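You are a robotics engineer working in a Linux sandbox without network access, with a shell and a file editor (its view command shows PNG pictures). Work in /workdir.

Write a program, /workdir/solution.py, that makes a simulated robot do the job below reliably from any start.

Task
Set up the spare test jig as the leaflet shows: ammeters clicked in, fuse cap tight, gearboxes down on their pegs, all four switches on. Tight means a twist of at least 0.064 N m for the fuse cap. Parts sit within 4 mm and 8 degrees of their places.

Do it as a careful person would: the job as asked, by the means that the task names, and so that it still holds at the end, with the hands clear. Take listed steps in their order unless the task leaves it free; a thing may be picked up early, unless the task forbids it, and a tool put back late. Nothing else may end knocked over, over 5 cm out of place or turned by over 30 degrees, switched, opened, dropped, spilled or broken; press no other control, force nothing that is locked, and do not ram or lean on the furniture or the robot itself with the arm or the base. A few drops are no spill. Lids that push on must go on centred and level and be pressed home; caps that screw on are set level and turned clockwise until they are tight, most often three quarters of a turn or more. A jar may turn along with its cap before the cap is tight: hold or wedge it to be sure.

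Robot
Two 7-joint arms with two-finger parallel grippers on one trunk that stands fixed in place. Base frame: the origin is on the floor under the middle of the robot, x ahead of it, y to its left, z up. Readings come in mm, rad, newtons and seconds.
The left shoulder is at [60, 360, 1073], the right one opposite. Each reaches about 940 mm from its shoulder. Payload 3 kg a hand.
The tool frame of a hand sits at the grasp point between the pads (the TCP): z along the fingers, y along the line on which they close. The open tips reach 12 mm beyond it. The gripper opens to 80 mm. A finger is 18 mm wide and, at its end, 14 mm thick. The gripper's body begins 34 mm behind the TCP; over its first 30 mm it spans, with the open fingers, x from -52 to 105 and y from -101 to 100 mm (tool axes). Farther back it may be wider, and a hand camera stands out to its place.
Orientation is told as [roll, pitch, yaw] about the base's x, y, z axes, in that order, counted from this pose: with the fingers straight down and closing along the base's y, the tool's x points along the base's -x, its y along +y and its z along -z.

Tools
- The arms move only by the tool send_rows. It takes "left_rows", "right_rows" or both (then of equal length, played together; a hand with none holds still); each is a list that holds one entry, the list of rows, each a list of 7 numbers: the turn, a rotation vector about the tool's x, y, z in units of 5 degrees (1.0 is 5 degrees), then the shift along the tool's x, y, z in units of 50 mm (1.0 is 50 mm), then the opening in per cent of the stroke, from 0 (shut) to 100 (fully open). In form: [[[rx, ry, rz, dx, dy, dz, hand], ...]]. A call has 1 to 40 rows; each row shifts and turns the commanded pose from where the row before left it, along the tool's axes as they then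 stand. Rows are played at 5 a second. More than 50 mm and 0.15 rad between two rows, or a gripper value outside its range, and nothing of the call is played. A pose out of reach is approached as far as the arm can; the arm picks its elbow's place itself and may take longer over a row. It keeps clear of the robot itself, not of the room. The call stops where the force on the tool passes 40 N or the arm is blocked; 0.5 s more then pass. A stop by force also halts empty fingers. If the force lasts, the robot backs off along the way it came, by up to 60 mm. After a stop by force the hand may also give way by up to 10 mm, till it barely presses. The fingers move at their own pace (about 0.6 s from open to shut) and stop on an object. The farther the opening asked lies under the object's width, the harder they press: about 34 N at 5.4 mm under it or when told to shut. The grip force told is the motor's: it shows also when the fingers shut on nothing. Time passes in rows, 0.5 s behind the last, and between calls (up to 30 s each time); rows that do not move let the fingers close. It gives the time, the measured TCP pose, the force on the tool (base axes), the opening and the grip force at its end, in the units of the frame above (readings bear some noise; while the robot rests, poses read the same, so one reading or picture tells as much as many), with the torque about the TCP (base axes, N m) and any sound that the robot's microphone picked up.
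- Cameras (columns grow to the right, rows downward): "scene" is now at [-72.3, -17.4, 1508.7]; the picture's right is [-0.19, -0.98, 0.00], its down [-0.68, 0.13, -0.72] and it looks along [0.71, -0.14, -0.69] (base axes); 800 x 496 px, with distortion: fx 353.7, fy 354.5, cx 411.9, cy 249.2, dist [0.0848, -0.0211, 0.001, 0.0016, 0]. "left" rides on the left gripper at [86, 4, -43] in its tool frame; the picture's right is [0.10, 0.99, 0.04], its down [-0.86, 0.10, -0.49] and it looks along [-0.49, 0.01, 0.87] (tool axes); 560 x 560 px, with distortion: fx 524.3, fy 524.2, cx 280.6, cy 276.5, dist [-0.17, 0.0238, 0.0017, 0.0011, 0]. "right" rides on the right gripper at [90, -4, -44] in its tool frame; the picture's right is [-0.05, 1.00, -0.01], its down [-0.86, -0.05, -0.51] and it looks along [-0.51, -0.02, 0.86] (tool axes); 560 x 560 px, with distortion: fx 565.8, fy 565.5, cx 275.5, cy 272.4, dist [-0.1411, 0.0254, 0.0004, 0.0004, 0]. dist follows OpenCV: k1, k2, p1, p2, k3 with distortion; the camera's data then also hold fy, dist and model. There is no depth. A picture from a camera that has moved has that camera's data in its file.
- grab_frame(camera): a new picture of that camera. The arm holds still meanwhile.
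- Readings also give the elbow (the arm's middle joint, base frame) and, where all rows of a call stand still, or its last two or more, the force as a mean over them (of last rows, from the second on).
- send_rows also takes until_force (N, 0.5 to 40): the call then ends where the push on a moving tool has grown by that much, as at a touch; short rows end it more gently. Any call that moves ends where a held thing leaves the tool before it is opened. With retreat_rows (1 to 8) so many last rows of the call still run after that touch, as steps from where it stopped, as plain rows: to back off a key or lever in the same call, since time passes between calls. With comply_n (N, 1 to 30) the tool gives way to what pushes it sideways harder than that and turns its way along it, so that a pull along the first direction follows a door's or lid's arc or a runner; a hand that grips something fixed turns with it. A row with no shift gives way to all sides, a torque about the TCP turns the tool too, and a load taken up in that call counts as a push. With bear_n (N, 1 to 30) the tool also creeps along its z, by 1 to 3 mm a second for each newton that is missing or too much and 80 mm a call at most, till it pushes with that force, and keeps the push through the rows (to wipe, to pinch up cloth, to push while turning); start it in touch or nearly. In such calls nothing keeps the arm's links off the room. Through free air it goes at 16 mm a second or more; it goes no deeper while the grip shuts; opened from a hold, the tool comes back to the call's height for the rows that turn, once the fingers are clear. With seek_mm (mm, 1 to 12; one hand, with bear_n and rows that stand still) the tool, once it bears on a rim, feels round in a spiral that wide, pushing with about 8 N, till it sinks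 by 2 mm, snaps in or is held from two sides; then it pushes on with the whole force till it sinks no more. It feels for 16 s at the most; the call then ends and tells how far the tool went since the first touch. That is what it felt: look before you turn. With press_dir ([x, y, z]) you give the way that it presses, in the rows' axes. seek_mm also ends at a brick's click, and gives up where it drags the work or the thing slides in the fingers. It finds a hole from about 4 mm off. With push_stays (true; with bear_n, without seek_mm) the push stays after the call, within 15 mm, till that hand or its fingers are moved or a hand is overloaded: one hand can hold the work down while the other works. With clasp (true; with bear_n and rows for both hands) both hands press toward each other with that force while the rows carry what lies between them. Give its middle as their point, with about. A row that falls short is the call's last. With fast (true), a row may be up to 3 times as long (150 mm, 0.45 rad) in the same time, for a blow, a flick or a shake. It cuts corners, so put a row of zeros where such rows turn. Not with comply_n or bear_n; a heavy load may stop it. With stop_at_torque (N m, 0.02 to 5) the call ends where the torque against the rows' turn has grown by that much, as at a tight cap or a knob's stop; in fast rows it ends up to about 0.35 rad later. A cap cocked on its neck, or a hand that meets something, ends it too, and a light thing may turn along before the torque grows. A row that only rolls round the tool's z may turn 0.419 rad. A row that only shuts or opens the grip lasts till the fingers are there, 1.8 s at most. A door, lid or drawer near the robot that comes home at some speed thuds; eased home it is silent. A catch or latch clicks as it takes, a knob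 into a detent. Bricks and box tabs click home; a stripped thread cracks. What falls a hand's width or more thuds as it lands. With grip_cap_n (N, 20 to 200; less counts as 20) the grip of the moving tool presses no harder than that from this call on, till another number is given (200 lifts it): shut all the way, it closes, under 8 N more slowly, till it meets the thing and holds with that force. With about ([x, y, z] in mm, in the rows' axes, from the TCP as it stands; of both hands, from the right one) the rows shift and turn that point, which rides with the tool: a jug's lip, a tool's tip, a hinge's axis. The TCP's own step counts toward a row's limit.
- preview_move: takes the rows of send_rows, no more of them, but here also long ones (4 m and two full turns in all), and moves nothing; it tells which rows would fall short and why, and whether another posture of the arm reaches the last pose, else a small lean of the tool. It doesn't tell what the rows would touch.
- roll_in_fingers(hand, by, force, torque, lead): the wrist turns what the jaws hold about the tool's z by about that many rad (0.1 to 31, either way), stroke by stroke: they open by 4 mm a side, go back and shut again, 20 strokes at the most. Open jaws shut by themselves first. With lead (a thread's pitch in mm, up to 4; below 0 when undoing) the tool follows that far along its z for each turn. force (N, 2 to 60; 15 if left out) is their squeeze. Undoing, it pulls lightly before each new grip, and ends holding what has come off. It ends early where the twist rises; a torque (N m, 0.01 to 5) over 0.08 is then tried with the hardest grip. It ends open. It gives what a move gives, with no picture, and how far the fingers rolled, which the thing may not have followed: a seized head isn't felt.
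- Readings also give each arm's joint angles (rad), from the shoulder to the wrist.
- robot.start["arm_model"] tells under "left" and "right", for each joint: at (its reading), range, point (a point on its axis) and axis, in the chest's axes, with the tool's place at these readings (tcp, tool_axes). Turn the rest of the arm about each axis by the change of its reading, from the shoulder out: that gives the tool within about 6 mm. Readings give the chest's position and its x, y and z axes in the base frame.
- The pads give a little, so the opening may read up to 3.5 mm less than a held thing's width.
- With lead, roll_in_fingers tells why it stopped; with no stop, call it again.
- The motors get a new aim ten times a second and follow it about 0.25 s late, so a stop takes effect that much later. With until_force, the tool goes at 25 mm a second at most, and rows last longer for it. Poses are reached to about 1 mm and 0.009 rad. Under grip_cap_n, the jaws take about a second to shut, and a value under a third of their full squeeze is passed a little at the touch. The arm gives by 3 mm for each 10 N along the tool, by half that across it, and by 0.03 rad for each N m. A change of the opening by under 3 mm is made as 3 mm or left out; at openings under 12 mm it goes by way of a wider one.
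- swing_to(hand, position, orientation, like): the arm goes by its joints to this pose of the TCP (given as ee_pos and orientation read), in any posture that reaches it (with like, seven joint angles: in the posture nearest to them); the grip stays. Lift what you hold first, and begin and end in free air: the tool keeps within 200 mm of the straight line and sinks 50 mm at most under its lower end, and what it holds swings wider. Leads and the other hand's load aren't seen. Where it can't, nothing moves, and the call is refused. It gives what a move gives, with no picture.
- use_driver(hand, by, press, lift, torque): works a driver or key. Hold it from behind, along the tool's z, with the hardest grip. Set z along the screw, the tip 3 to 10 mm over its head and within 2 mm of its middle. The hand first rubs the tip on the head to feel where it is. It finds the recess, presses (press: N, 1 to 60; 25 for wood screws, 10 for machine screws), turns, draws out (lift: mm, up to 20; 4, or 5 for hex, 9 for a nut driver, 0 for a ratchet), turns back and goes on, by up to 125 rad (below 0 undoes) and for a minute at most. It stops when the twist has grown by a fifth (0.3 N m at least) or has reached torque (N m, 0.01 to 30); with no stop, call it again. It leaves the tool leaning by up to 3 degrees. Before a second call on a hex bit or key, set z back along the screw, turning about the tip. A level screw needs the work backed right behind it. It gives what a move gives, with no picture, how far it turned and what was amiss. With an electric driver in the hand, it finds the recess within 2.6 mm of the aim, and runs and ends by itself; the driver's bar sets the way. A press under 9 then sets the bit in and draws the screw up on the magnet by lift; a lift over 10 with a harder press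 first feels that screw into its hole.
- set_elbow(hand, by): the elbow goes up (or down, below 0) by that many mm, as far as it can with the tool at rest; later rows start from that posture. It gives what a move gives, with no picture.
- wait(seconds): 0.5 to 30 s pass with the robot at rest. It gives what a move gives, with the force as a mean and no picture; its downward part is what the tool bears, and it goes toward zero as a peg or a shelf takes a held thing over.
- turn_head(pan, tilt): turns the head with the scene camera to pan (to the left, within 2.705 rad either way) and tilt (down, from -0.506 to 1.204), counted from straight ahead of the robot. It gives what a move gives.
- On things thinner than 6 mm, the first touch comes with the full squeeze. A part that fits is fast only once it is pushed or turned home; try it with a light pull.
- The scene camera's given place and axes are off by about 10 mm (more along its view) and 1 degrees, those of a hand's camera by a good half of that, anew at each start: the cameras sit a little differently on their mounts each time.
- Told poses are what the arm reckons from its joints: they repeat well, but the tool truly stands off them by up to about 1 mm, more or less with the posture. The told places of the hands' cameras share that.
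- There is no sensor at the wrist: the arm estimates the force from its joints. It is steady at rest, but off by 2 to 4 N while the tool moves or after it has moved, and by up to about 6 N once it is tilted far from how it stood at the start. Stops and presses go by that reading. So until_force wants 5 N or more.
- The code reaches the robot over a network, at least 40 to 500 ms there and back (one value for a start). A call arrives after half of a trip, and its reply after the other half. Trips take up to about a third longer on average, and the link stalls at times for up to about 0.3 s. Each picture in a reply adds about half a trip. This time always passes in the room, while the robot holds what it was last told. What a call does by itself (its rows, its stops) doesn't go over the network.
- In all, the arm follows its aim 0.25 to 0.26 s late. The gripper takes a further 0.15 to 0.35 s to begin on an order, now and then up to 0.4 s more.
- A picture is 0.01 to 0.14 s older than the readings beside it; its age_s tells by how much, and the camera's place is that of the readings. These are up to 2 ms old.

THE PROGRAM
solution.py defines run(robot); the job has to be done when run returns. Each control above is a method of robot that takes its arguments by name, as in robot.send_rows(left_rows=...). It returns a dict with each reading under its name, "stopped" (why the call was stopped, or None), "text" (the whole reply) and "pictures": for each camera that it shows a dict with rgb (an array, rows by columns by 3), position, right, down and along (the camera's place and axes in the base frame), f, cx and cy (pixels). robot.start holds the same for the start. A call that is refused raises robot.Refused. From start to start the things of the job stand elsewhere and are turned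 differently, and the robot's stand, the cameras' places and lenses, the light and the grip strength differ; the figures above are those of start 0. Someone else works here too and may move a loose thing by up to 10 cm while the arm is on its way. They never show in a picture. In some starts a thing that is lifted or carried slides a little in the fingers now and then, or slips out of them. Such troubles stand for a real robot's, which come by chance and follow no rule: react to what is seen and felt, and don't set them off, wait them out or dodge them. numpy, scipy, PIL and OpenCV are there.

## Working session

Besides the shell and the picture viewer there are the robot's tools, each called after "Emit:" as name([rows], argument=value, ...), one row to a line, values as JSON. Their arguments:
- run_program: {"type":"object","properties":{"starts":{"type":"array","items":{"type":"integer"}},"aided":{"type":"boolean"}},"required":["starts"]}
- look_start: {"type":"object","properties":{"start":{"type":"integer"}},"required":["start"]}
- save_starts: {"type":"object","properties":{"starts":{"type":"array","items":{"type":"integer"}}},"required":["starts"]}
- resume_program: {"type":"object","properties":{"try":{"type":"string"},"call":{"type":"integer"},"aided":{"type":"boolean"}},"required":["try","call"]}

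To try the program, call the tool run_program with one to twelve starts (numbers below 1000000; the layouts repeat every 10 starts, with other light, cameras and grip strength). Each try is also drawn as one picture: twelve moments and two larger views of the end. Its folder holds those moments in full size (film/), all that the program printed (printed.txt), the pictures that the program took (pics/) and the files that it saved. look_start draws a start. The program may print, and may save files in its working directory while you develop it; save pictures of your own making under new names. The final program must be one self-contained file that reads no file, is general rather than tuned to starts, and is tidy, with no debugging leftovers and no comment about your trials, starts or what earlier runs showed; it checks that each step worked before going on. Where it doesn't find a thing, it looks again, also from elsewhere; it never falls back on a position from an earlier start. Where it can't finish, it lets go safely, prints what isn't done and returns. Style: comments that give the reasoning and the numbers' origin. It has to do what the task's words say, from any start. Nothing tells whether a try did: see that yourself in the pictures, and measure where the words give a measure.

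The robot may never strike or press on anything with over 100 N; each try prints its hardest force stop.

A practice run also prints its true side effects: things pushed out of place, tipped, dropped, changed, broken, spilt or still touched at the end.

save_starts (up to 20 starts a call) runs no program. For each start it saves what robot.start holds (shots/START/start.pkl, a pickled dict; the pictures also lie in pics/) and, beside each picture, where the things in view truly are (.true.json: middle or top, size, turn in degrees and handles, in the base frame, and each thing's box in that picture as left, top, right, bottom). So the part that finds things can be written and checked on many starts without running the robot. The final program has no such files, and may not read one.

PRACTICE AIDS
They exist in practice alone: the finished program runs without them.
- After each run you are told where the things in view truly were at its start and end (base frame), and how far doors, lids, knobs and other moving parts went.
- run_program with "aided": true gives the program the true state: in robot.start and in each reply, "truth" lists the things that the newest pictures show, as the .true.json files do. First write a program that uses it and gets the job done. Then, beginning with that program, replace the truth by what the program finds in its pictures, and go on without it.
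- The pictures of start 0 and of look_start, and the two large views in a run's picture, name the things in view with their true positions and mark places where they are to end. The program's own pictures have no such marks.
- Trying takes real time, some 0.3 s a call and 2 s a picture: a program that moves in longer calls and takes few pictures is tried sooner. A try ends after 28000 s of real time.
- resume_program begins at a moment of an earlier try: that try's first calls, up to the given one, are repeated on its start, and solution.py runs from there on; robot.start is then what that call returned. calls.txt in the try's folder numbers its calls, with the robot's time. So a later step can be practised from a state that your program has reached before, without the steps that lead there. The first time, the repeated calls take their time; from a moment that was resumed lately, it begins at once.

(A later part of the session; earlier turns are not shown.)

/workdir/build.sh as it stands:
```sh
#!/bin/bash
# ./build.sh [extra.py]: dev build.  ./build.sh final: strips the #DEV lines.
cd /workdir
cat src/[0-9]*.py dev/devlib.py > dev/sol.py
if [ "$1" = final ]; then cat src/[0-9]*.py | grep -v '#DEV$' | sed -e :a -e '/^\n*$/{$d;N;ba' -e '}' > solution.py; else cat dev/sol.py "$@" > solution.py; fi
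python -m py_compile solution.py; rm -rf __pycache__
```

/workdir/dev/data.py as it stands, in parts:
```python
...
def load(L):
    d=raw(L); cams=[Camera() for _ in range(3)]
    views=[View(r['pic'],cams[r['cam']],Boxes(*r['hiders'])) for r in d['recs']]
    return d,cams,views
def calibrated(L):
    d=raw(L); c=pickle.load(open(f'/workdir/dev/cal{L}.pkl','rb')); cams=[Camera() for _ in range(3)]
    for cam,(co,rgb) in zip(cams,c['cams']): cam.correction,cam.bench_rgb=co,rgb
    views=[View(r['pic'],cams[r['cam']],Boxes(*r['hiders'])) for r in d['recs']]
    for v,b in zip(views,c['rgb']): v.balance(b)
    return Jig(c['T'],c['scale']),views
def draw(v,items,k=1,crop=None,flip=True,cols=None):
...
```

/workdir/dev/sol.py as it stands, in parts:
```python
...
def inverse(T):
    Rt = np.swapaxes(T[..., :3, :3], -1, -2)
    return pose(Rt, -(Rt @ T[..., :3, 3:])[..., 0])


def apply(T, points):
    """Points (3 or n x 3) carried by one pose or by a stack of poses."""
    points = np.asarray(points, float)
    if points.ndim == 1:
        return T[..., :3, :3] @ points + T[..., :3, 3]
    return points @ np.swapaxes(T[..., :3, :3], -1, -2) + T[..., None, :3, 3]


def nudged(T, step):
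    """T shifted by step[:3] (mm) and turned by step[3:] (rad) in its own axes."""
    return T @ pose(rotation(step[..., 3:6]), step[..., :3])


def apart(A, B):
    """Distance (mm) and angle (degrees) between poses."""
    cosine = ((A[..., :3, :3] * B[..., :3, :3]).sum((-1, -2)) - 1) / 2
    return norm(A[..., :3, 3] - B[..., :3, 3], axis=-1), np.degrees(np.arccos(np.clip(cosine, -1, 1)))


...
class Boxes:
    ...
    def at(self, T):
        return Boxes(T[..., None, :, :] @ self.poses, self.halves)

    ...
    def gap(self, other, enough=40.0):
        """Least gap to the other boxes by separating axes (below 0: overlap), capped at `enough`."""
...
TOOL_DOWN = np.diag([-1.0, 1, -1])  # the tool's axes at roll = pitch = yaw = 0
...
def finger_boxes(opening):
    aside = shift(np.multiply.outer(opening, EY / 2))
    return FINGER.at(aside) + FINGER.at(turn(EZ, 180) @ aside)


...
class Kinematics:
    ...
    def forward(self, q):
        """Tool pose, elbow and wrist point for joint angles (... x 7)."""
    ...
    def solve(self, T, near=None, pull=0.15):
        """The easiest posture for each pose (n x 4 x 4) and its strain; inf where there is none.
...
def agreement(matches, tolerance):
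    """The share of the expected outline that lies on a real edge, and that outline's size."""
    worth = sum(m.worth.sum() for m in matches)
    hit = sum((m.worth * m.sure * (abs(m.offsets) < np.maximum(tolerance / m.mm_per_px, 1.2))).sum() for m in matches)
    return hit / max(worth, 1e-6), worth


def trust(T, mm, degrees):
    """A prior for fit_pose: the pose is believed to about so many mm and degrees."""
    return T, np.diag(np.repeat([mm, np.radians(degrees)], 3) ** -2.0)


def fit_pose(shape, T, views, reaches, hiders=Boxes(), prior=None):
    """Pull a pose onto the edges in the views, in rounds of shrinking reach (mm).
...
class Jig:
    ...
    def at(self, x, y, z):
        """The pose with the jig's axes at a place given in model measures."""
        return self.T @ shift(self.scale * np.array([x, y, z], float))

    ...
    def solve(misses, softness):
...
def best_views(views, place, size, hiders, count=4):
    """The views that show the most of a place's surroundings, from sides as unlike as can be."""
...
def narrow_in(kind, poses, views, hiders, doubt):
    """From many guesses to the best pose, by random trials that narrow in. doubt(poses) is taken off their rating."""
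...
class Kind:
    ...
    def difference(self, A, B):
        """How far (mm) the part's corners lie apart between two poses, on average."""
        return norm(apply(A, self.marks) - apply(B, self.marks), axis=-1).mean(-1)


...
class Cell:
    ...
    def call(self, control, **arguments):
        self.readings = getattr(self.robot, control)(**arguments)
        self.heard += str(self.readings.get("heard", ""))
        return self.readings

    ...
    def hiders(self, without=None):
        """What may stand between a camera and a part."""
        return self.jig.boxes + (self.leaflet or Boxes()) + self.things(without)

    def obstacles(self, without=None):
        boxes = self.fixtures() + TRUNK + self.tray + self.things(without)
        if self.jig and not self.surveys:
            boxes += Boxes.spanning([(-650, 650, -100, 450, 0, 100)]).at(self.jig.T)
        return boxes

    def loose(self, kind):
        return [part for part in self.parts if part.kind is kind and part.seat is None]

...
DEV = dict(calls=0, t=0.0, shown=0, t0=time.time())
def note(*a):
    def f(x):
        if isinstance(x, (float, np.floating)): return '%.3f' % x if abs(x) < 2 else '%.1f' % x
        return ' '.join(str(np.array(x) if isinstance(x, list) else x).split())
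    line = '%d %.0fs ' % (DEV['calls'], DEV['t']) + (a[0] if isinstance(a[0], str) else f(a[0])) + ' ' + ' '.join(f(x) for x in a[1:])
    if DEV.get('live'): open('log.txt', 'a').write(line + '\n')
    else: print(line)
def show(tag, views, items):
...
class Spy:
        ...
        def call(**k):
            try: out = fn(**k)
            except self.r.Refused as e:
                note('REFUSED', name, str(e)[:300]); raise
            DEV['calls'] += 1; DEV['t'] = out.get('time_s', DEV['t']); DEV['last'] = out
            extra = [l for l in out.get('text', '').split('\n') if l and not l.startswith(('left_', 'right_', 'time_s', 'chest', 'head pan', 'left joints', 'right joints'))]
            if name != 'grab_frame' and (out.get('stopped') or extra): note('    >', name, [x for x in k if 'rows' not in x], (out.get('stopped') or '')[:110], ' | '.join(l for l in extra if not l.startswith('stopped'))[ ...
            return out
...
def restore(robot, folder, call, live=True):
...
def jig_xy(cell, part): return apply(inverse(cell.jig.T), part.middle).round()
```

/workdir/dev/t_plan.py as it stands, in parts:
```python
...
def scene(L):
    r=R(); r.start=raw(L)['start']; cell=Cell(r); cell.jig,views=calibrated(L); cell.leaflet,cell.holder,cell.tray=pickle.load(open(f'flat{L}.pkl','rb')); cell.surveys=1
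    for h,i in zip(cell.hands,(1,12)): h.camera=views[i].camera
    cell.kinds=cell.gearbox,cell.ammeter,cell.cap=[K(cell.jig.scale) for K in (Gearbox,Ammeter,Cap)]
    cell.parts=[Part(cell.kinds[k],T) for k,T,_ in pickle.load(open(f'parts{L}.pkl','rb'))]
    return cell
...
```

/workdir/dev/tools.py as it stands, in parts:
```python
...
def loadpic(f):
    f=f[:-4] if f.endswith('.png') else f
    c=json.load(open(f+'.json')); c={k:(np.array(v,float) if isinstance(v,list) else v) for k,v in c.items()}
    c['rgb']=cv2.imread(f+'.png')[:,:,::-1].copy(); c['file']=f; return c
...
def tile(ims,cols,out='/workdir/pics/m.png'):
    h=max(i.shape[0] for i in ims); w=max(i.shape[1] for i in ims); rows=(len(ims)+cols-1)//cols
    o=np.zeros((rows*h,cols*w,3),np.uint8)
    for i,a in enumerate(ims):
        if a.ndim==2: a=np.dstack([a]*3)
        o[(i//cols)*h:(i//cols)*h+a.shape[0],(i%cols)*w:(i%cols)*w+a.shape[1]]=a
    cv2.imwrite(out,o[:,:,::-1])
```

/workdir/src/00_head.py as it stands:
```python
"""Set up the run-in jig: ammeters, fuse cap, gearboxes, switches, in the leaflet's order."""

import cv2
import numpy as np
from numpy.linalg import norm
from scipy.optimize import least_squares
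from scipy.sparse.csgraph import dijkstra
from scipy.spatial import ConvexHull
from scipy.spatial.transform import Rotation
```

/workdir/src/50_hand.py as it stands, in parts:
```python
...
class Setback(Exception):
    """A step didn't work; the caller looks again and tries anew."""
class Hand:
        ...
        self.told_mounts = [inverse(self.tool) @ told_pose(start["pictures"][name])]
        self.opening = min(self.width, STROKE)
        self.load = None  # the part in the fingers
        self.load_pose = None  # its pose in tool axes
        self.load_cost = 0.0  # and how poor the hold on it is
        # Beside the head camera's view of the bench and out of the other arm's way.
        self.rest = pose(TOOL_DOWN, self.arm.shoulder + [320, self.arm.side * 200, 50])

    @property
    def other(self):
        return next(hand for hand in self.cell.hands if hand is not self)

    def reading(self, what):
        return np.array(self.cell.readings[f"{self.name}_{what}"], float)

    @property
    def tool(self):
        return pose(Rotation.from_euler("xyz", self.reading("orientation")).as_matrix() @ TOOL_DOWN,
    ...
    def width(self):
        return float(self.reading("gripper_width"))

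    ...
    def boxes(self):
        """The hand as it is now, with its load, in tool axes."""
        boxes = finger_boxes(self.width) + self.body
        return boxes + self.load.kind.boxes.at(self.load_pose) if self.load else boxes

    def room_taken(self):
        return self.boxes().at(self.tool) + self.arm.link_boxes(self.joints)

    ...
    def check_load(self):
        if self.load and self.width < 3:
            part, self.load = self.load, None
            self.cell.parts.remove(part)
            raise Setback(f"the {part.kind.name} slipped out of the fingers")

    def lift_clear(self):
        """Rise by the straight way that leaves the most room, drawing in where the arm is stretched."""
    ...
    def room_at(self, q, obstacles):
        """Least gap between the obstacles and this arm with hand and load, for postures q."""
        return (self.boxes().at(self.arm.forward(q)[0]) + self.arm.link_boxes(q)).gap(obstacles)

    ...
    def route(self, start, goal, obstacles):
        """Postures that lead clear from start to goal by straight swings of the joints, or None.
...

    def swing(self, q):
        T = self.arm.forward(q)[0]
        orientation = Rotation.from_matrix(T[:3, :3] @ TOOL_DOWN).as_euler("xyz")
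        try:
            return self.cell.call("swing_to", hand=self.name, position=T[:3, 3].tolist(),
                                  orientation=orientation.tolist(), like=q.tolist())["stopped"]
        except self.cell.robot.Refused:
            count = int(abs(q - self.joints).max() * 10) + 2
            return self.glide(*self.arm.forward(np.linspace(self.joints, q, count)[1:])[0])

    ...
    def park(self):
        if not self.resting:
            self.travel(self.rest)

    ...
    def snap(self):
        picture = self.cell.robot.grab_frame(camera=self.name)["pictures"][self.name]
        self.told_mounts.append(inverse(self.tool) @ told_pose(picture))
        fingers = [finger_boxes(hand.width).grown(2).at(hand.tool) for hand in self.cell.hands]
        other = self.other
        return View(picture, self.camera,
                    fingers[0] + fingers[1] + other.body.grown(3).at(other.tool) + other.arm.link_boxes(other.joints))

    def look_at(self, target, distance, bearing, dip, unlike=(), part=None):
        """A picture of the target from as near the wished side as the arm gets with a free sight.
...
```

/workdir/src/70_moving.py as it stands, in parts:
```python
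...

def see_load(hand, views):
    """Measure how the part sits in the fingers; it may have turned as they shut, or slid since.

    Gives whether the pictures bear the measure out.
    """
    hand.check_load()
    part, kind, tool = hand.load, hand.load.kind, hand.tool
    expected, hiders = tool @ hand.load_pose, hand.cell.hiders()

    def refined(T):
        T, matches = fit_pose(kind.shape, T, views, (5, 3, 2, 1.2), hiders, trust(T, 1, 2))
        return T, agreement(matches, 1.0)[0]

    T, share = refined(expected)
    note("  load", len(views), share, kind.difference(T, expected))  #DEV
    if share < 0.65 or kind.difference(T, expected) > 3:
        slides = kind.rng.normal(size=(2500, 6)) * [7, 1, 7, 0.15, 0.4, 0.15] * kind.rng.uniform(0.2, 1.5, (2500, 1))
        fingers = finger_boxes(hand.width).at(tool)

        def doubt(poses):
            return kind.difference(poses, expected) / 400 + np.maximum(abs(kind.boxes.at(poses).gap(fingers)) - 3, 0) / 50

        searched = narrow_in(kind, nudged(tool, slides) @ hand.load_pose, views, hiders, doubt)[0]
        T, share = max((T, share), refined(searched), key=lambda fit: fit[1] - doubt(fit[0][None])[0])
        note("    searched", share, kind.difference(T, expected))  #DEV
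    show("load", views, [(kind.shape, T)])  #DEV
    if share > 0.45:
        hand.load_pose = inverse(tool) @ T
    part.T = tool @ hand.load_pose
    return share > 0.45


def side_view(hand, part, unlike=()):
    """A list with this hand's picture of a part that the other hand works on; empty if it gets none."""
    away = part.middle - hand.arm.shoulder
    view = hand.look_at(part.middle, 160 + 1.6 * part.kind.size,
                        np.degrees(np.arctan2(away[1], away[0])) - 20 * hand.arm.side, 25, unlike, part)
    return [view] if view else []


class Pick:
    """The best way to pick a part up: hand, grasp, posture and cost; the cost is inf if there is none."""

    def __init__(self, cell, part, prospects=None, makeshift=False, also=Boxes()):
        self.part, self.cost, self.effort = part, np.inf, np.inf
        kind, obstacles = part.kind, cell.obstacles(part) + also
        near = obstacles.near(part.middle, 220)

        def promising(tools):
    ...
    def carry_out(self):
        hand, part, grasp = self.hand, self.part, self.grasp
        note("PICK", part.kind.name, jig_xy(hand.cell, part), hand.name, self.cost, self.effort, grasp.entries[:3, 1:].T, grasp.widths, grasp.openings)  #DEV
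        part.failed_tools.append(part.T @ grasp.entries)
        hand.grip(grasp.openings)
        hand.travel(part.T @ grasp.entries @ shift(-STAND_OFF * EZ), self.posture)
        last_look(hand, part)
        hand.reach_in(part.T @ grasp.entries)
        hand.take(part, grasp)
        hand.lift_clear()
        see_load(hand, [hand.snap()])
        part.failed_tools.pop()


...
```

View /workdir/pics/m.png

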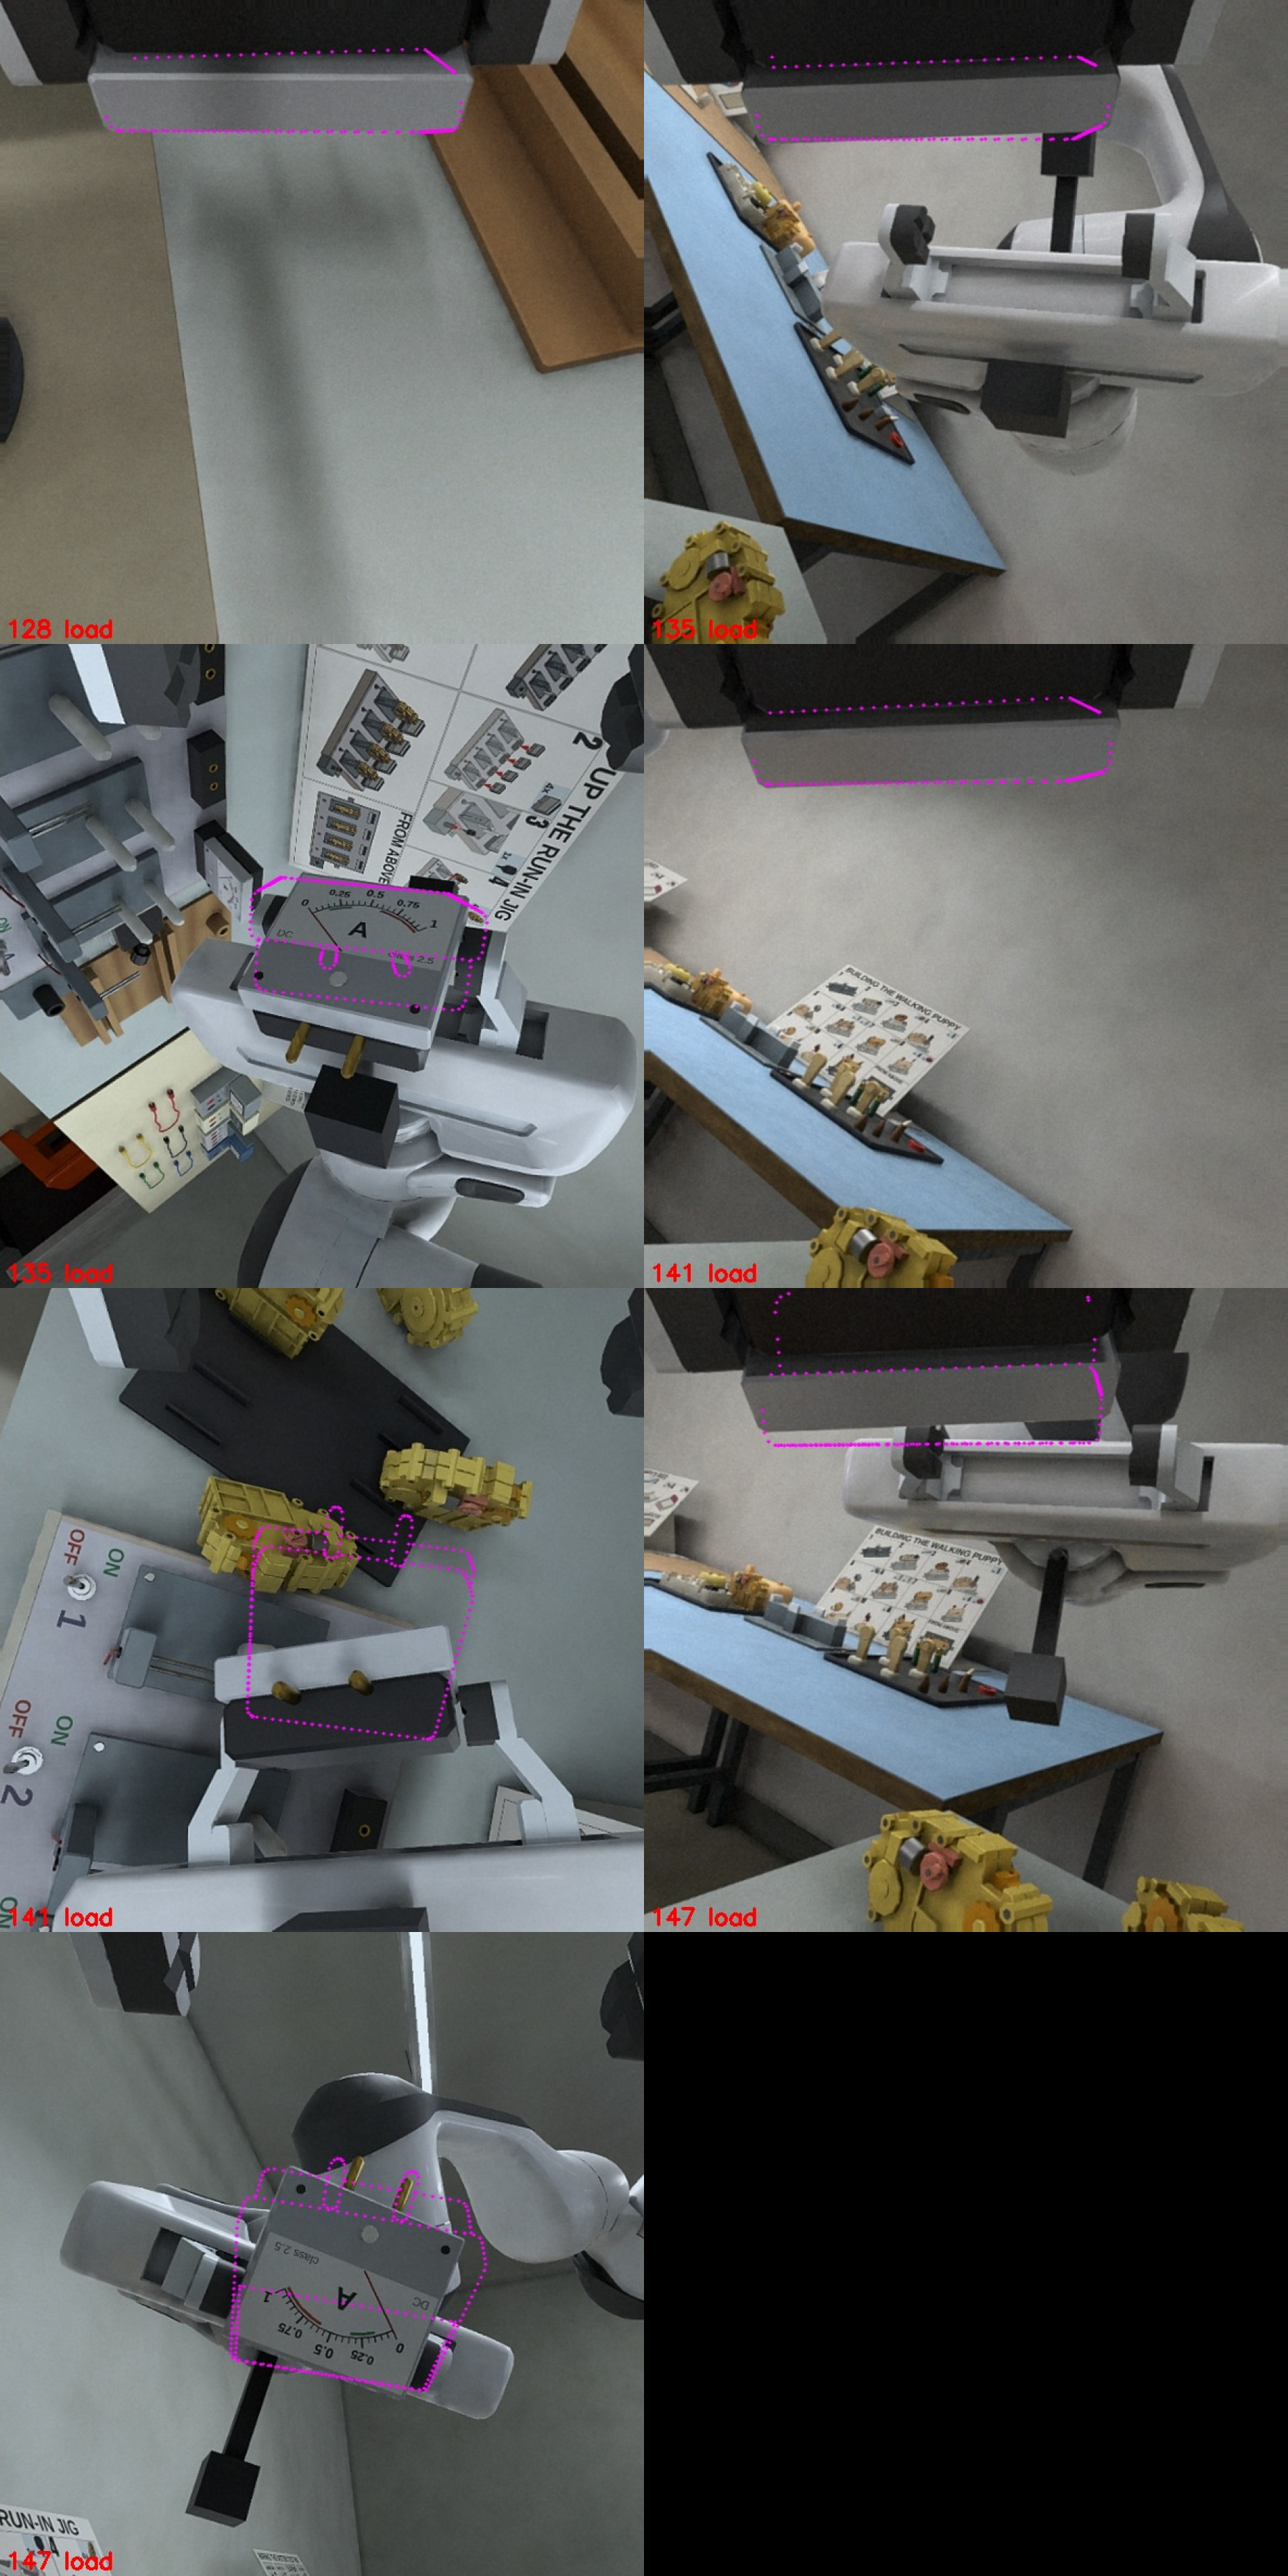

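```bash
cd /workdir; sed -n 85,221p src/46_finding.py; ls runs/019_start0/pics | head -5; ls runs/019_start0/pics | wc -l; cat runs/019_start0/pics/$(ls runs/019_start0/pics | grep json | head -1)
```

```text
def find_tray(plan):
    """A box round the black gearbox tray: about 145 x 245 mm, with its ribs 14 mm high."""
    black = plan.map(lambda view: np.maximum(darkness(view.look), np.minimum(yellowness(view.look), 0)))
    gathered, T = plan.best_place(black, lambda x, y: (abs(x) < 72) & (abs(y) < 122), np.arange(-90, 90, 3))
    return Boxes.spanning([(-76, 76, -132, 132, 0, 6)]).at(T) if gathered > 300 else Boxes()


class Sketches:
    """How a shape looks from all round: per direction, pairs of probes on either side of its outline.

    They rate thousands of poses at once, and from farther off than the edges can.
    """

    PAIRS = 56

    def __init__(self, shape, centre, spread):
        rng = np.random.default_rng(0)
        z, around = np.linspace(-0.996, 0.996, 240), np.arange(240) * np.pi * (3 - np.sqrt(5))
        self.directions = np.c_[np.sqrt(1 - z * z) * np.cos(around), np.sqrt(1 - z * z) * np.sin(around), z]
        self.centre = centre
        probes, looks = [], []
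        for eye in centre + 400 * self.directions:
            index, outward, _ = shape.outline(eye)
            lengths = np.cumsum(shape.weights[index])
            pick = np.searchsorted(lengths, (np.arange(self.PAIRS) + 0.5) / self.PAIRS * lengths[-1])
            inner, outer = spread * rng.uniform(0.15, 1, (2, self.PAIRS, 1))
            for _ in range(4):  # an inner probe that falls off a thin piece moves back toward the outline
                pairs = shape.points[index[pick]] + outward[pick] * [-inner, outer]
                hits = shape.cast(eye, pairs.reshape(-1, 3))
                material = np.where(np.isfinite(hits.min(1)), shape.material[hits.argmin(1)], 0).reshape(2, -1)
                inner[material[0] != shape.material[shape.solid[index[pick]]]] /= 2.5
            probes.append(pairs.reshape(-1, 3))
            looks.append(LOOK_TABLE[material])
        self.probes, looks = np.float32(probes), np.array(looks)
        self.inside, steps = looks[:, 0], looks[:, 0] - looks[:, 1]
        self.steps, self.clear = np.float32(unit(steps)), norm(steps, axis=2) > 0.2

    def rate(self, poses, views):
        """1 for a pose at which every view shows the right colours and steps; 0 or less for none."""
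        total = 0
        for view in views:
            k = ((apply(inverse(poses), view.eye) - self.centre) @ self.directions.T).argmax(1)
            M = np.float32(inverse(view.pose) @ poses)
            q = self.probes[k] @ np.swapaxes(M[:, :3, :3], 1, 2) + M[:, None, :3, 3]
            look = sample(view.look, q[..., :2] / q[..., 2:] * np.float32(view.focal) + np.float32(view.centre), np.nan)
            inside, step = look[:, :self.PAIRS], look[:, :self.PAIRS] - look[:, self.PAIRS:]
            contrast = np.where(self.clear[k], np.clip(np.einsum("npc,npc->np", step, self.steps[k]) / 0.15, -1, 1),
                                np.minimum(abs(step) @ np.float32([4, 4, 4]), 0.6))
            colour = np.clip(1.6 - abs(inside - self.inside[k]) @ np.float32([1.6, 2, 2]), -1, 1)
            total += np.nan_to_num(0.65 * contrast + 0.35 * colour).mean(1)
        return total / len(views)


def best_views(views, place, size, hiders, count=4):
    """The views that show the most of a place's surroundings, from sides as unlike as can be."""
    spots = place + size * np.stack(grid((-1, 0, 1), (-1, 0, 1), (0, 0.5)), 1)
    merits = np.array([view.sees(spots, hiders).mean() - norm(view.eye - place) / 3000 for view in views])
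    sights, chosen = np.array([view.eye - place for view in views]), []
    usable = merits > max(0.2, merits.max() - 0.4)
    while usable.any() and len(chosen) < count:
        k = np.where(usable, merits, -np.inf).argmax()
        chosen.append(views[k])
        usable[k] = False
        merits -= 0.25 * np.maximum(1 - angle_between(sights, sights[k]) / 40, 0)
    return chosen


def settle(kind, T, views, hiders, prior=None):
    """The pose pulled onto the edges, and how sure it is: the mean of the edges' and the sketches' verdicts."""
    T, matches = fit_pose(kind.shape, T, views, (5, 3, 2, 1.2), hiders, prior)
    return T, (agreement(matches, 0.9)[0] + kind.sketches.rate(T[None], views)[0]) / 2


def narrow_in(kind, poses, views, hiders, doubt):
    """From many guesses to the best pose, by random trials that narrow in. doubt(poses) is taken off their rating."""
    for width, keep in ((1, 48), (0.7, 36), (0.5, 24), (0.35, 16), (0.2, 10), (0, 4)):
        rating, leaders = kind.sketches.rate(poses, views) - doubt(poses), []
        if width == 0.5 and rating.max() < 0.2:
            return poses[0], 0
        while len(leaders) < keep and np.isfinite(rating.max()):
            leaders.append(poses[rating.argmax()])
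            rating[kind.difference(poses, leaders[-1]) < 0.25 * kind.size] = -np.inf
        steps = kind.rng.normal(size=(len(leaders), 800 // keep, 6)) * width * np.repeat([0.12 * kind.size, 0.14], 3)
        steps[:, 0] = 0
        poses = nudged(np.array(leaders)[:, None] @ shift(kind.centre), steps).reshape(-1, 4, 4) @ shift(-kind.centre)

    def best_of(fits):
        return max(fits, key=lambda fit: fit[1] - doubt(fit[0][None])[0])

    best = best_of([settle(kind, T, views, hiders) for T in leaders])
    T, sure = best_of([best] + [settle(kind, best[0] @ twin, views, hiders) for twin in kind.twins])
    return T, sure - doubt(T[None])[0]


def search_pose(kind, place, views, floor, known):
    """How a part of this kind lies near a place, on or above the floor and outside the known boxes."""
    rng, count = kind.rng, 3000
    tilts = pose(rotation(rng.normal(size=(count, 3)) * rng.choice([0.03, 0.3, 0.6], (count, 1))))
    poses = tilts @ turn(EZ, rng.uniform(0, 360, count)) @ rng.choice(kind.rests, count) @ shift(-kind.centre)
    poses[:, :2, 3] += place[:2] + rng.normal(size=(count, 2)) * kind.size * 0.25
    poses[:, 2, 3] += floor - kind.lowest(poses) + rng.choice([0, 0, 3, 6, 6, 12, 18, 26], count)
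    neighbours = known.near(place, 2 * kind.size)

    def doubt(poses):
        overlap = np.maximum(floor - kind.lowest(poses), -kind.boxes.at(poses).gap(neighbours, 0))
        return np.clip(overlap - 4, 0, 20) / 50

    return narrow_in(kind, poses, views, known, doubt)


def find_parts(kind, wanted, jig, views, known, lookalike, floor):
    """Poses of up to `wanted` parts. `known` are boxes round all else, `lookalike` those of a thing of their colour."""
    plan = Plan(jig, views, floor + kind.level * kind.scale, known)
    pictures = {view: kind.evidence(view) for view in views}
    ruled_out = lookalike.grown([6, 6, 60]).screen(jig.point(0, 0, 1e6), plan.spots) | (plan.places[:, 1] < -72)
    ceiling = np.float32(np.where(ruled_out, -0.1, 1)).reshape(len(plan.XS), -1)
    found, untried = [], jig.covers(plan.spots) == (floor > 0)
    for _ in range(4 * wanted + 8):
        patch = cv2.GaussianBlur(np.minimum(plan.map(pictures.get, -0.3), ceiling), (0, 0), 0.3 * kind.size / plan.CELL)
        # A patch counts less where it runs on to two opposite sides, as a shadow along an edge does.
        steps = np.round(apply(turn(EZ, np.arange(0, 180, 15)), 1.5 * kind.size / plan.CELL * EX)[:, :2]).astype(int)
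        runs_on = np.max([np.roll(patch, step, (0, 1)) + np.roll(patch, -step, (0, 1)) for step in steps], 0) / 2
        merit = np.where(untried, (patch - 0.8 * runs_on).ravel(), 0)
        if len(found) == wanted or merit.max() < 0.25:
            break
        place = plan.spots[merit.argmax()]
        untried &= norm(plan.spots - place, axis=1) > 0.6 * kind.size
        chosen = best_views(views, place, 0.7 * kind.size, known)
        T, sure = search_pose(kind, place, chosen, jig.bench + floor, known) if len(chosen) > 1 else (None, 0)
        note("  seed", kind.name, plan.places[merit.argmax()][:2], merit.max(), sure)  #DEV
        if sure > kind.sure_enough:
            found.append(T)
            known += kind.boxes.at(T)
            plan.hide(kind.boxes.at(T).grown(2))
    return found

060_right.json
060_right.png
062_right.json
062_right.png
066_right.json
1008
{"position": [504.8, -534.4, 952.2], "right": [0.9135, 0.4067, 0.0], "down": [0.3339, -0.7499, 0.5711], "along": [0.2324, -0.5217, -0.8209], "f": 565.8, "cx": 275.5, "cy": 272.4, "fy": 565.5, "dist": [-0.1411, 0.0254, 0.0004, 0.0004, 0], "model": "radial", "age_s": 0.045}
```

```bash
cd /workdir/dev; df -h /workdir | tail -1; du -sh ../runs; cat > t_hard.py <<'E'
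from t_plan import *
ims=[]
for L,kind in ((0,'gearbox'),(9,'gearbox')):
    cell=scene(L); _,views=calibrated(L)
    for p in cell.loose(getattr(cell,kind)):
        P=inverse(cell.jig.T)@p.T
        print(L,jig_xy(cell,p),'x',P[:3,0],'y',P[:3,1],'z',P[:3,2],'dist',[int(norm(h.arm.shoulder-p.middle)) for h in cell.hands])
        if P[2,2]<0.9:
            vs=best_views(views[1:],p.middle,40,cell.hiders(p),3)
            for v in vs:
                k=1.6*norm(v.eye-p.middle)/400
                ims.append(draw(v,[],k,(p.middle,220)))
    print('tray',(inverse(cell.jig.T)@cell.tray.poses[0])[:2],cell.tray.halves, 'shoulders',[apply(inverse(cell.jig.T),h.arm.shoulder) for h in cell.hands],cell.jig.scale)
tile(ims,3)
E
python t_hard.py
```

```text
/dev/vda        252G  2.4G   79G   3% /
841M	../runs
0 [-228.  106.   39.] x [-0.69 -0.01  0.72] y [ 0.19 -0.97  0.17] z [0.7  0.25 0.67] dist [832, 877]
0 [-383.   45.   45.] x [ 0.96 -0.28  0.02] y [0.28 0.96 0.02] z [-0.02 -0.01  1.  ] dist [762, 945]
0 [-451.  157.   38.] x [-0.68  0.73 -0.  ] y [-0.73 -0.68  0.  ] z [0. 0. 1.] dist [873, 1065]
0 [-297.  217.   44.] x [ 1.    0.05 -0.01] y [-0.05  1.   -0.  ] z [0.01 0.   1.  ] dist [926, 996]
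tray [[   0.97    0.26    0.   -324.  ]
 [  -0.26    0.97    0.    120.  ]] [[ 76. 132.   3.]] shoulders [array([-366.85, -659.49,  335.64]), array([ 334.65, -497.3 ,  335.64])] 0.988201007568183
9 [-241.  170.   43.] x [-0.77 -0.04  0.64] y [ 0.05 -1.   -0.  ] z [0.64 0.03 0.77] dist [828, 991]
9 [-333.  -25.   40.] x [ 0.37 -0.93  0.  ] y [0.93 0.37 0.01] z [-0.01 -0.    1.  ] dist [659, 960]
9 [-453.   24.   40.] x [ 0.98  0.2  -0.  ] y [-0.2   0.98 -0.01] z [0.   0.01 1.  ] dist [732, 1085]
9 [-461.  160.   40.] x [-1.    0.05 -0.  ] y [-0.05 -1.    0.  ] z [-0.  0.  1.] dist [854, 1156]
tray [[   0.99    0.1     0.   -332.  ]
 [  -0.1     0.99    0.    132.  ]] [[ 76. 132.   3.]] shoulders [array([-219.78, -608.21,  327.02]), array([ 481.69, -445.9 ,  327.02])] 1.054918704992069
```

View /workdir/pics/m.png

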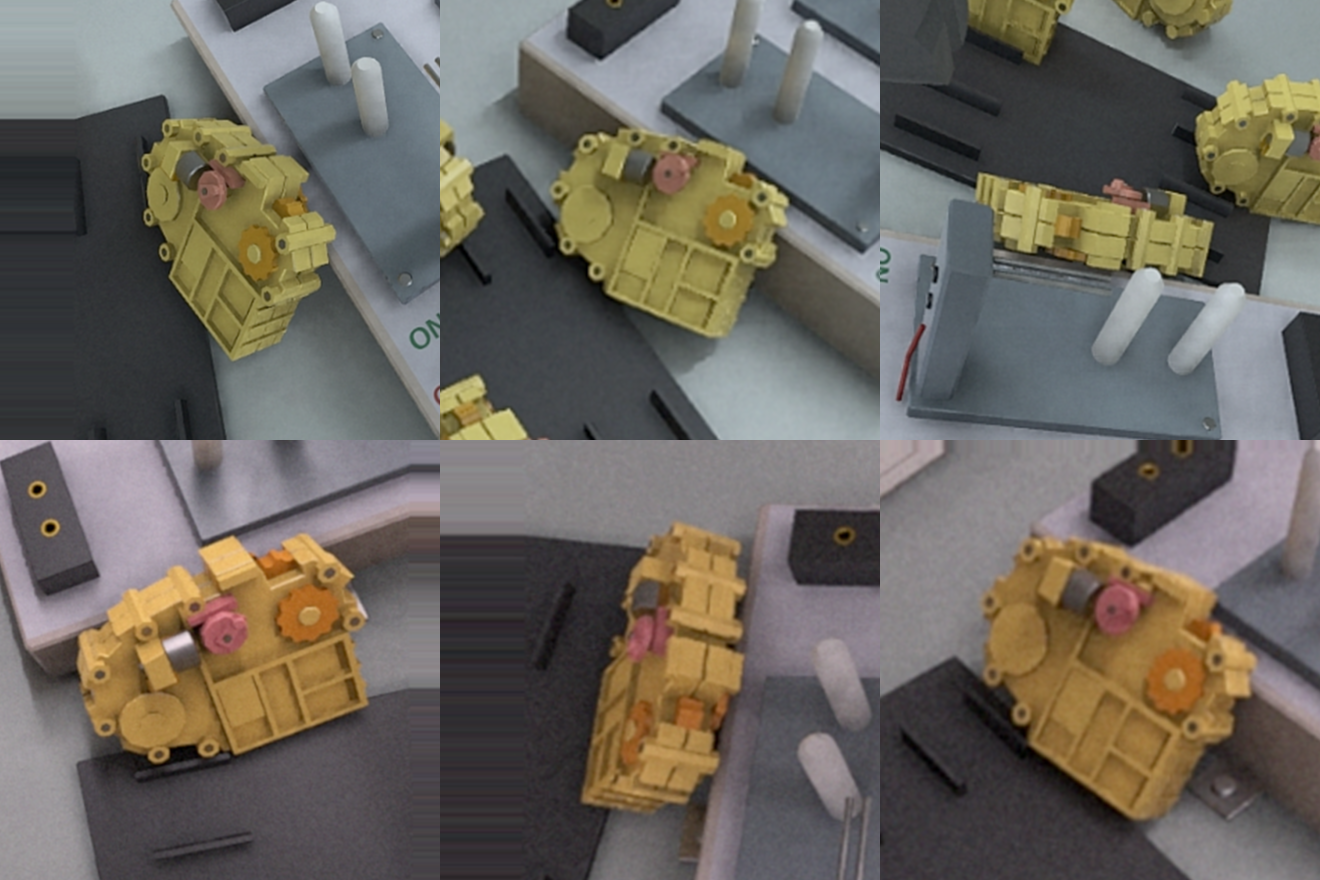

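```bash
cd /workdir/dev; cat > t_hard3.py <<'E'
from t_plan import *
ims=[]
L=3
cell=scene(L); _,views=calibrated(L)
for p in cell.parts:
    P=inverse(cell.jig.T)@p.T
    print(L,p.kind.name,jig_xy(cell,p),'x',P[:3,0],'y',P[:3,1],'z',P[:3,2],'dist',[int(norm(h.arm.shoulder-p.middle)) for h in cell.hands])
ps=[p for p in cell.loose(cell.ammeter) if jig_xy(cell,p)[1]>230]
m=np.mean([p.middle for p in ps[:3]],0)
for v in best_views(views[1:],m,60,cell.jig.boxes,3):
    ims.append(draw(v,[],1.0*norm(v.eye-m)/400,(m,220)))
print('leaflet',[(inverse(cell.jig.T)@T)[:3] for T in cell.leaflet.poses],cell.leaflet.halves,'holder',(inverse(cell.jig.T)@cell.holder.poses[0])[:2], 'shoulders',[apply(inverse(cell.jig.T),h.arm.shoulder) for h in cell.hands],cell.jig.scale)
tile(ims,3)
E
python t_hard3.py; sed -n 1,84p ../src/46_finding.py | grep -n "def find_leaflet" -A32
```

```text
3 gearbox [-417.  301.   43.] x [-0.86 -0.52 -0.02] y [ 0.47 -0.79  0.39] z [-0.22  0.32  0.92] dist [905, 1233]
3 gearbox [-190.  265.   41.] x [ 0.22 -0.98  0.  ] y [0.98 0.22 0.01] z [-0.01  0.    1.  ] dist [854, 1053]
3 gearbox [-289.  135.   49.] x [-1.    0.01 -0.04] y [-0.01 -1.    0.01] z [-0.04  0.01  1.  ] dist [732, 1035]
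3 gearbox [-342.   20.   49.] x [-0.47  0.88  0.01] y [-0.88 -0.47 -0.02] z [-0.02 -0.01  1.  ] dist [635, 1013]
3 ammeter [400. 157.  30.] x [-0.99 -0.11  0.  ] y [ 0.05 -0.46  0.89] z [-0.09  0.88  0.46] dist [985, 716]
3 ammeter [299. 269.  23.] x [-0.42 -0.91  0.01] y [0. 0. 1.] z [-0.91  0.42  0.  ] dist [1013, 838]
3 ammeter [172. 283.  17.] x [-0.06 -1.    0.02] y [-0.02 -0.02 -1.  ] z [ 1.   -0.06 -0.02] dist [966, 889]
3 ammeter [ 92. 300.  26.] x [-1.   -0.01  0.01] y [ 0.02 -0.63  0.77] z [0.   0.78 0.63] dist [948, 932]
3 fuse cap [533.  45.  11.] x [0.41 0.91 0.01] y [ 0.01 -0.01  1.  ] z [ 0.91 -0.41 -0.01] dist [1012, 623]
leaflet [array([[  1.  ,  -0.01,  -0.  , -29.93],
       [  0.01,   0.87,   0.5 , 406.  ],
       [ -0.  ,  -0.5 ,   0.87, 114.94]]), array([[  1.  ,  -0.01,   0.  , -30.3 ],
       [  0.01,   1.  ,  -0.  , 452.32],
       [ -0.  ,   0.  ,   1.  ,  50.01]])] [[198.    15.   141.38]
 [195.    70.    50.  ]] holder [[  0.99  -0.11   0.   386.92]
 [  0.11   0.99   0.   181.31]] shoulders [array([-230.62, -535.64,  336.24]), array([ 487.62, -485.43,  336.24])] 1.0653975353899765
55:def find_leaflet(plan, hiders):
56-    """Boxes round the leaflet, a white board that leans back by 30 degrees; found by its foot."""
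57-    rise = cv2.Sobel(plan.map(lambda view: view.look[..., 0], 1.0), -1, 1, 0) / 8
58-    evidence = np.float32(ramp(rise, -0.01, 0.05) * (plan.YS > 255 * plan.jig.scale))
59-    half, (_, T) = max(((half, plan.best_place(evidence, lambda x, y: (abs(x) < half) * np.exp(-(y / 3) ** 2),
60-                                               np.arange(-16, 16.1, 1))) for half in (195, 210, 225)),
61-                       key=lambda found: found[1][0])
62-    fits = [(fit_on_bench([("white", slab(-w, w, (0, 2), (2, 2), (0.7 * w + 2, 1.22 * w), (0.7 * w, 1.22 * w)))],
63-                          1, T, plan.views, (16, 8, 4), hiders), w) for w in half + np.array([-10, -5, 0, 5, 10])]
64-    (T, share), w = max(fits, key=lambda fit: fit[0][1])
65-    boxes = (Boxes.spanning([(-w - 3, w + 3, 0, 30, 0, 1.45 * w)]).at(T @ turn(EX, -30))
66-             + Boxes.spanning([(-w, w, 60, 200, 0, 100)]).at(T))
67-    return boxes if share > 0.25 else None
68-
69-
70-def find_holder(plan, hiders):
71-    """Boxes round the meter holder: a wooden board, with dark grooves that tell its way round."""
72-    scale = plan.jig.scale
73-    wood = plan.map(lambda view: np.minimum(yellowness(view.look), ramp(view.look[..., 2], 0.06, 0.2)))
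74-    _, T = plan.best_place(wood, lambda x, y: (abs(x) < 85 * scale) & (abs(y) < 125 * scale), np.arange(-90, 90, 3))
75-    T, share = fit_on_bench([("wood", block(*holder_spans()[0]))], scale, T, plan.views, (8, 4, 2), hiders)
76-
77-    def groove_brightness(T):
78-        grooves = apply(T, scale * np.stack(grid(np.arange(-80, 81, 5), HOLDER_GROOVES, [21]), 1))
79-        return np.median(np.concatenate([sample(view.look[..., 0], view.project(grooves[view.sees(grooves, hiders)]))
80-                                         for view in plan.views] + [[1]]))
81-
82-    T = min((T, T @ turn(EZ, 180)), key=groove_brightness)
83-    return Boxes.spanning(holder_spans(), scale).at(T) if share > 0.25 else Boxes()
84-
```

View /workdir/pics/m.png

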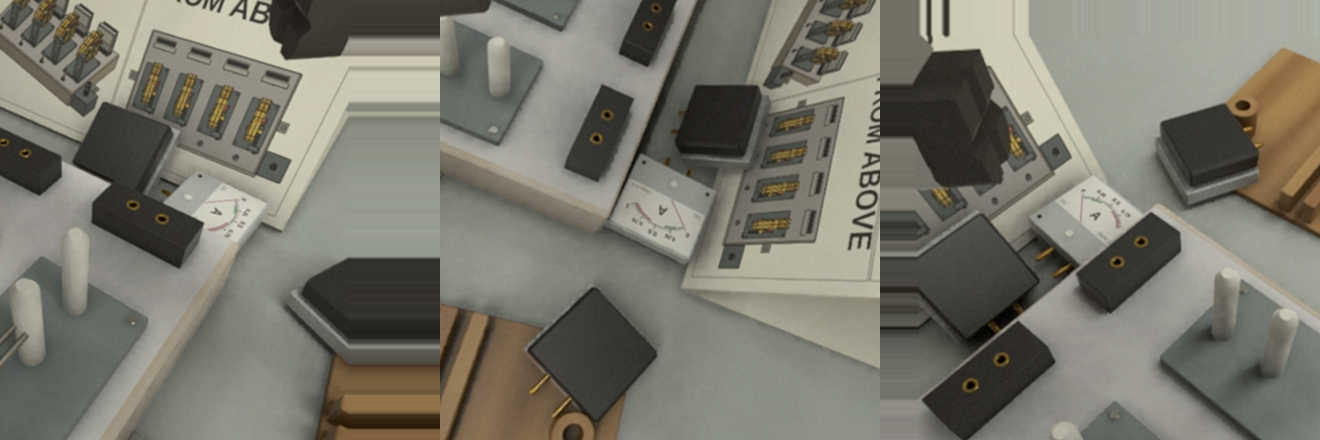

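```bash
cd /workdir; python - <<'E'
import re
p='src/50_hand.py'; s=open(p).read()
a=s.index("    def swing(self, q):"); b=s.index("    @property\n    def resting")
s=s[:a]+'''    def swing(self, q, splits=3):
        """Swing the joints straight to q. Gives why it stopped, or None.

        swing_to takes a way of its own if the tool would stray 200 mm from the straight line or sink
        50 mm under its ends; such a swing goes in halves, so that the way stays the one that was checked.
        """
        tools = self.arm.forward(np.linspace(self.joints, q, 12))[0]
        places, T = tools[:, :3, 3], tools[-1]
        line = np.linspace(places[0], places[-1], len(places))
        if norm(places - line, axis=1).max() < 180 and places[:, 2].min() > line[:, 2].min() - 40:
            orientation = Rotation.from_matrix(T[:3, :3] @ TOOL_DOWN).as_euler("xyz")
            with suppress(self.cell.robot.Refused):
                return self.cell.call("swing_to", hand=self.name, position=T[:3, 3].tolist(),
                                      orientation=orientation.tolist(), like=q.tolist())["stopped"]
        if not splits:
            return "the robot finds no way"
        return self.swing((self.joints + q) / 2, splits - 1) or self.swing(q, splits - 1)

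    def travel(self, T, near=None):
        """Go through free air to the pose T, in a posture like `near`. An idle other hand makes way."""
        goal, strain = self.arm.solve(T, self.joints if near is None else near, 0.15 if near is None else 3.0)
        if not np.isfinite(strain[0]):
            raise Setback("a pose is out of reach")

        def way(least):
            if self.room_at(goal[0], self.other.room_taken()) > least:
                return self.route(self.joints, goal[0], self.cell.obstacles() + self.other.room_taken())
            return None

        if self.other.load or self.other.resting or T is self.rest:
            stations = way(8)
        elif (stations := way(28)) is None:
            self.other.park()
            stations = way(8)
        if stations is None:
            raise Setback("no clear way to a pose")
        for q in stations[1:]:
            stopped = self.swing(q)
            self.check_load()
            if stopped:
                raise Setback(f"stopped on the way: {stopped}")
        distance, angle = apart(self.tool, T)
        if distance > 6 or angle > 3:
            raise Setback("the arm fell short of a pose")

'''+s[b:]
open(p,'w').write(s)
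p='src/00_head.py'; s=open(p).read()
s=s.replace("import cv2\n","from contextlib import suppress\n\nimport cv2\n"); open(p,'w').write(s)
E
cat > dev/t_load.py <<'E'
from data import *
import sys,os
class R: pass
def case(run,c):
    r=R(); r.start={}
    cell=restore(r,run,c,live=False)
    fs=sorted(glob.glob(f'/workdir/runs/{run}/pics/*.json'),key=lambda f:int(os.path.basename(f).split('_')[0]))
    P=np.array([json.load(open(f))['position'] for f in fs])
    def grab_frame(camera):
        h=[h for h in cell.hands if h.name==camera][0]; d=norm(P-(h.tool@h.told_mount)[:3,3],axis=1); assert d.min()<2,d.min()
        return dict(pictures={camera:loadpic(fs[d.argmin()][:-5])})
    r.grab_frame=grab_frame
    return cell
if __name__=='__main__':
    ims=[]
    for c in (135,141,147,152,158,174):
        cell=case('019_start0',c); h=cell.carrier; views=[h.snap(),h.other.snap()]; t=time.time()
        print(c,see_load(h,views),inverse(h.load_pose)[:3,1:].T.ravel(),time.time()-t)
        ims.append(cv2.resize(draw(views[1],[(h.load.kind.shape,h.load.T)]),(400,400)))
    tile(ims,3)
E
python - <<'E'
p='/workdir/src/70_moving.py'; s=open(p).read()
a=s.index("def see_load(hand, views):"); b=s.index("class Pick:")
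s=s[:a]+'''def see_load(hand, views):
    """Measure how the part sits in the fingers; it may have turned as they shut, or slid since.

    The hand's own camera sees too little of it, so the views must include one by the other hand.
    Gives whether the pictures bear the measure out.
    """
    hand.check_load()
    part, kind, tool = hand.load, hand.load.kind, hand.tool
    expected, hiders, fingers = tool @ hand.load_pose, hand.cell.hiders(), finger_boxes(hand.width).at(tool)

    def doubt(poses):
        return (np.minimum(kind.difference(poses, expected), 25) / 400
                + np.maximum(abs(kind.boxes.at(poses).gap(fingers)) - 3, 0) / 50)

    def refined(T):
        T, matches = fit_pose(kind.shape, T, views, (5, 3, 2, 1.2), hiders, trust(T, 1, 2))
        return T, agreement(matches, 1.0)[0] - doubt(T[None])[0]

    T, share = refined(expected)
    note("  load", len(views), share, kind.difference(T, expected))  #DEV
    # Where that is in doubt, first slides from the expected hold are tried, then all holds of this width.
    holds = inverse(kind.grasps.poses[np.argsort(abs(kind.grasps.widths - hand.width))[:len(kind.grasps) // 2]])
    for enough, starts in ((0.65 + (kind.difference(T, expected) > 3), hand.load_pose[None]), (0.55, holds)):
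        if share < enough:
            slides = kind.rng.normal(size=(4000, 6)) * [7, 1, 7, 0.15, 0.4, 0.15] * kind.rng.uniform(0.2, 1.5, (4000, 1))
            searched = narrow_in(kind, nudged(tool, slides) @ kind.rng.choice(starts, len(slides)), views, hiders, doubt)
            T, share = max((T, share), refined(searched[0]), key=lambda fit: fit[1])
            note("    searched", share, searched[1], kind.difference(T, expected))  #DEV
    show("load", views, [(kind.shape, T)])  #DEV
    clear = share > 0.42 + min(kind.difference(T, expected), 5) / 60
    if clear:
        hand.load_pose = inverse(tool) @ T
    part.T = tool @ hand.load_pose
    return clear


def side_view(hand, part, unlike=()):
    """A list with this hand's picture of a part that the other hand works on; empty if it gets none."""
    away = part.middle - hand.arm.shoulder
    view = hand.look_at(part.middle, 160 + 1.6 * part.kind.size,
                        np.degrees(np.arctan2(away[1], away[0])) - 20 * hand.arm.side, 25, unlike, part)
    return [view] if view else []


def measure_load(hand):
    """The other hand looks at the load, from further sides as long as it isn't clear how it sits."""
    part, views = hand.load, []
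    part.T = hand.tool @ hand.load_pose
    for _ in range(3):
        views += side_view(hand.other, part, views)
        if views and see_load(hand, [hand.snap()] + views):
            return
    raise Setback(f"it isn't clear how the {part.kind.name} sits in the fingers")


'''+s[b:]
s=s.replace("""        hand.lift_clear()
        see_load(hand, [hand.snap()])
        part.failed_tools.pop()""","""        hand.lift_clear()
        hand.check_load()
        part.failed_tools.pop()""")
open(p,'w').write(s)
E
./build.sh; cd dev; python t_load.py
```

```text
135 0s   load 2 0.372 1.968
135 0s     searched 0.372 0.384 1.968
135 0s     searched 0.372 0.356 1.968
135 False [-0.95 -0.04  0.32 -0.18 -0.75 -0.63  7.5   6.84 60.58] 1.9964022636413574
141 0s   load 2 0.200 1.766
141 0s     searched 0.322 0.341 76.4
141 0s     searched 0.727 0.612 34.6
141 True [-1.   -0.01  0.05  0.01 -1.    0.09  0.97 11.4  45.85] 1.205352544784546
147 0s   load 2 0.355 2.6
147 0s     searched 0.376 0.375 20.1
147 0s     searched 0.376 0.360 20.1
147 False [-0.95 -0.04  0.32 -0.18 -0.75 -0.63  7.5   6.84 60.58] 1.892026662826538
152 0s   load 2 0.266 1.335
152 0s     searched 0.403 0.401 71.5
152 0s     searched 0.403 0.367 71.5
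152 False [-0.95 -0.04  0.32 -0.18 -0.75 -0.63  7.5   6.84 60.58] 1.7690160274505615
158 0s   load 2 0.325 4.1
158 0s     searched 0.325 0.351 4.1
158 0s     searched 0.325 0.349 4.1
158 False [-0.95 -0.04  0.32 -0.18 -0.75 -0.63  7.5   6.84 60.58] 1.1338813304901123
174 0s   load 2 0.234 1.521
174 0s     searched 0.281 0.352 7.9
174 0s     searched 0.281 0.342 7.9
174 False [-0.92 -0.    0.39 -0.24 -0.78 -0.58 13.17 11.21 74.53] 2.451143503189087
```

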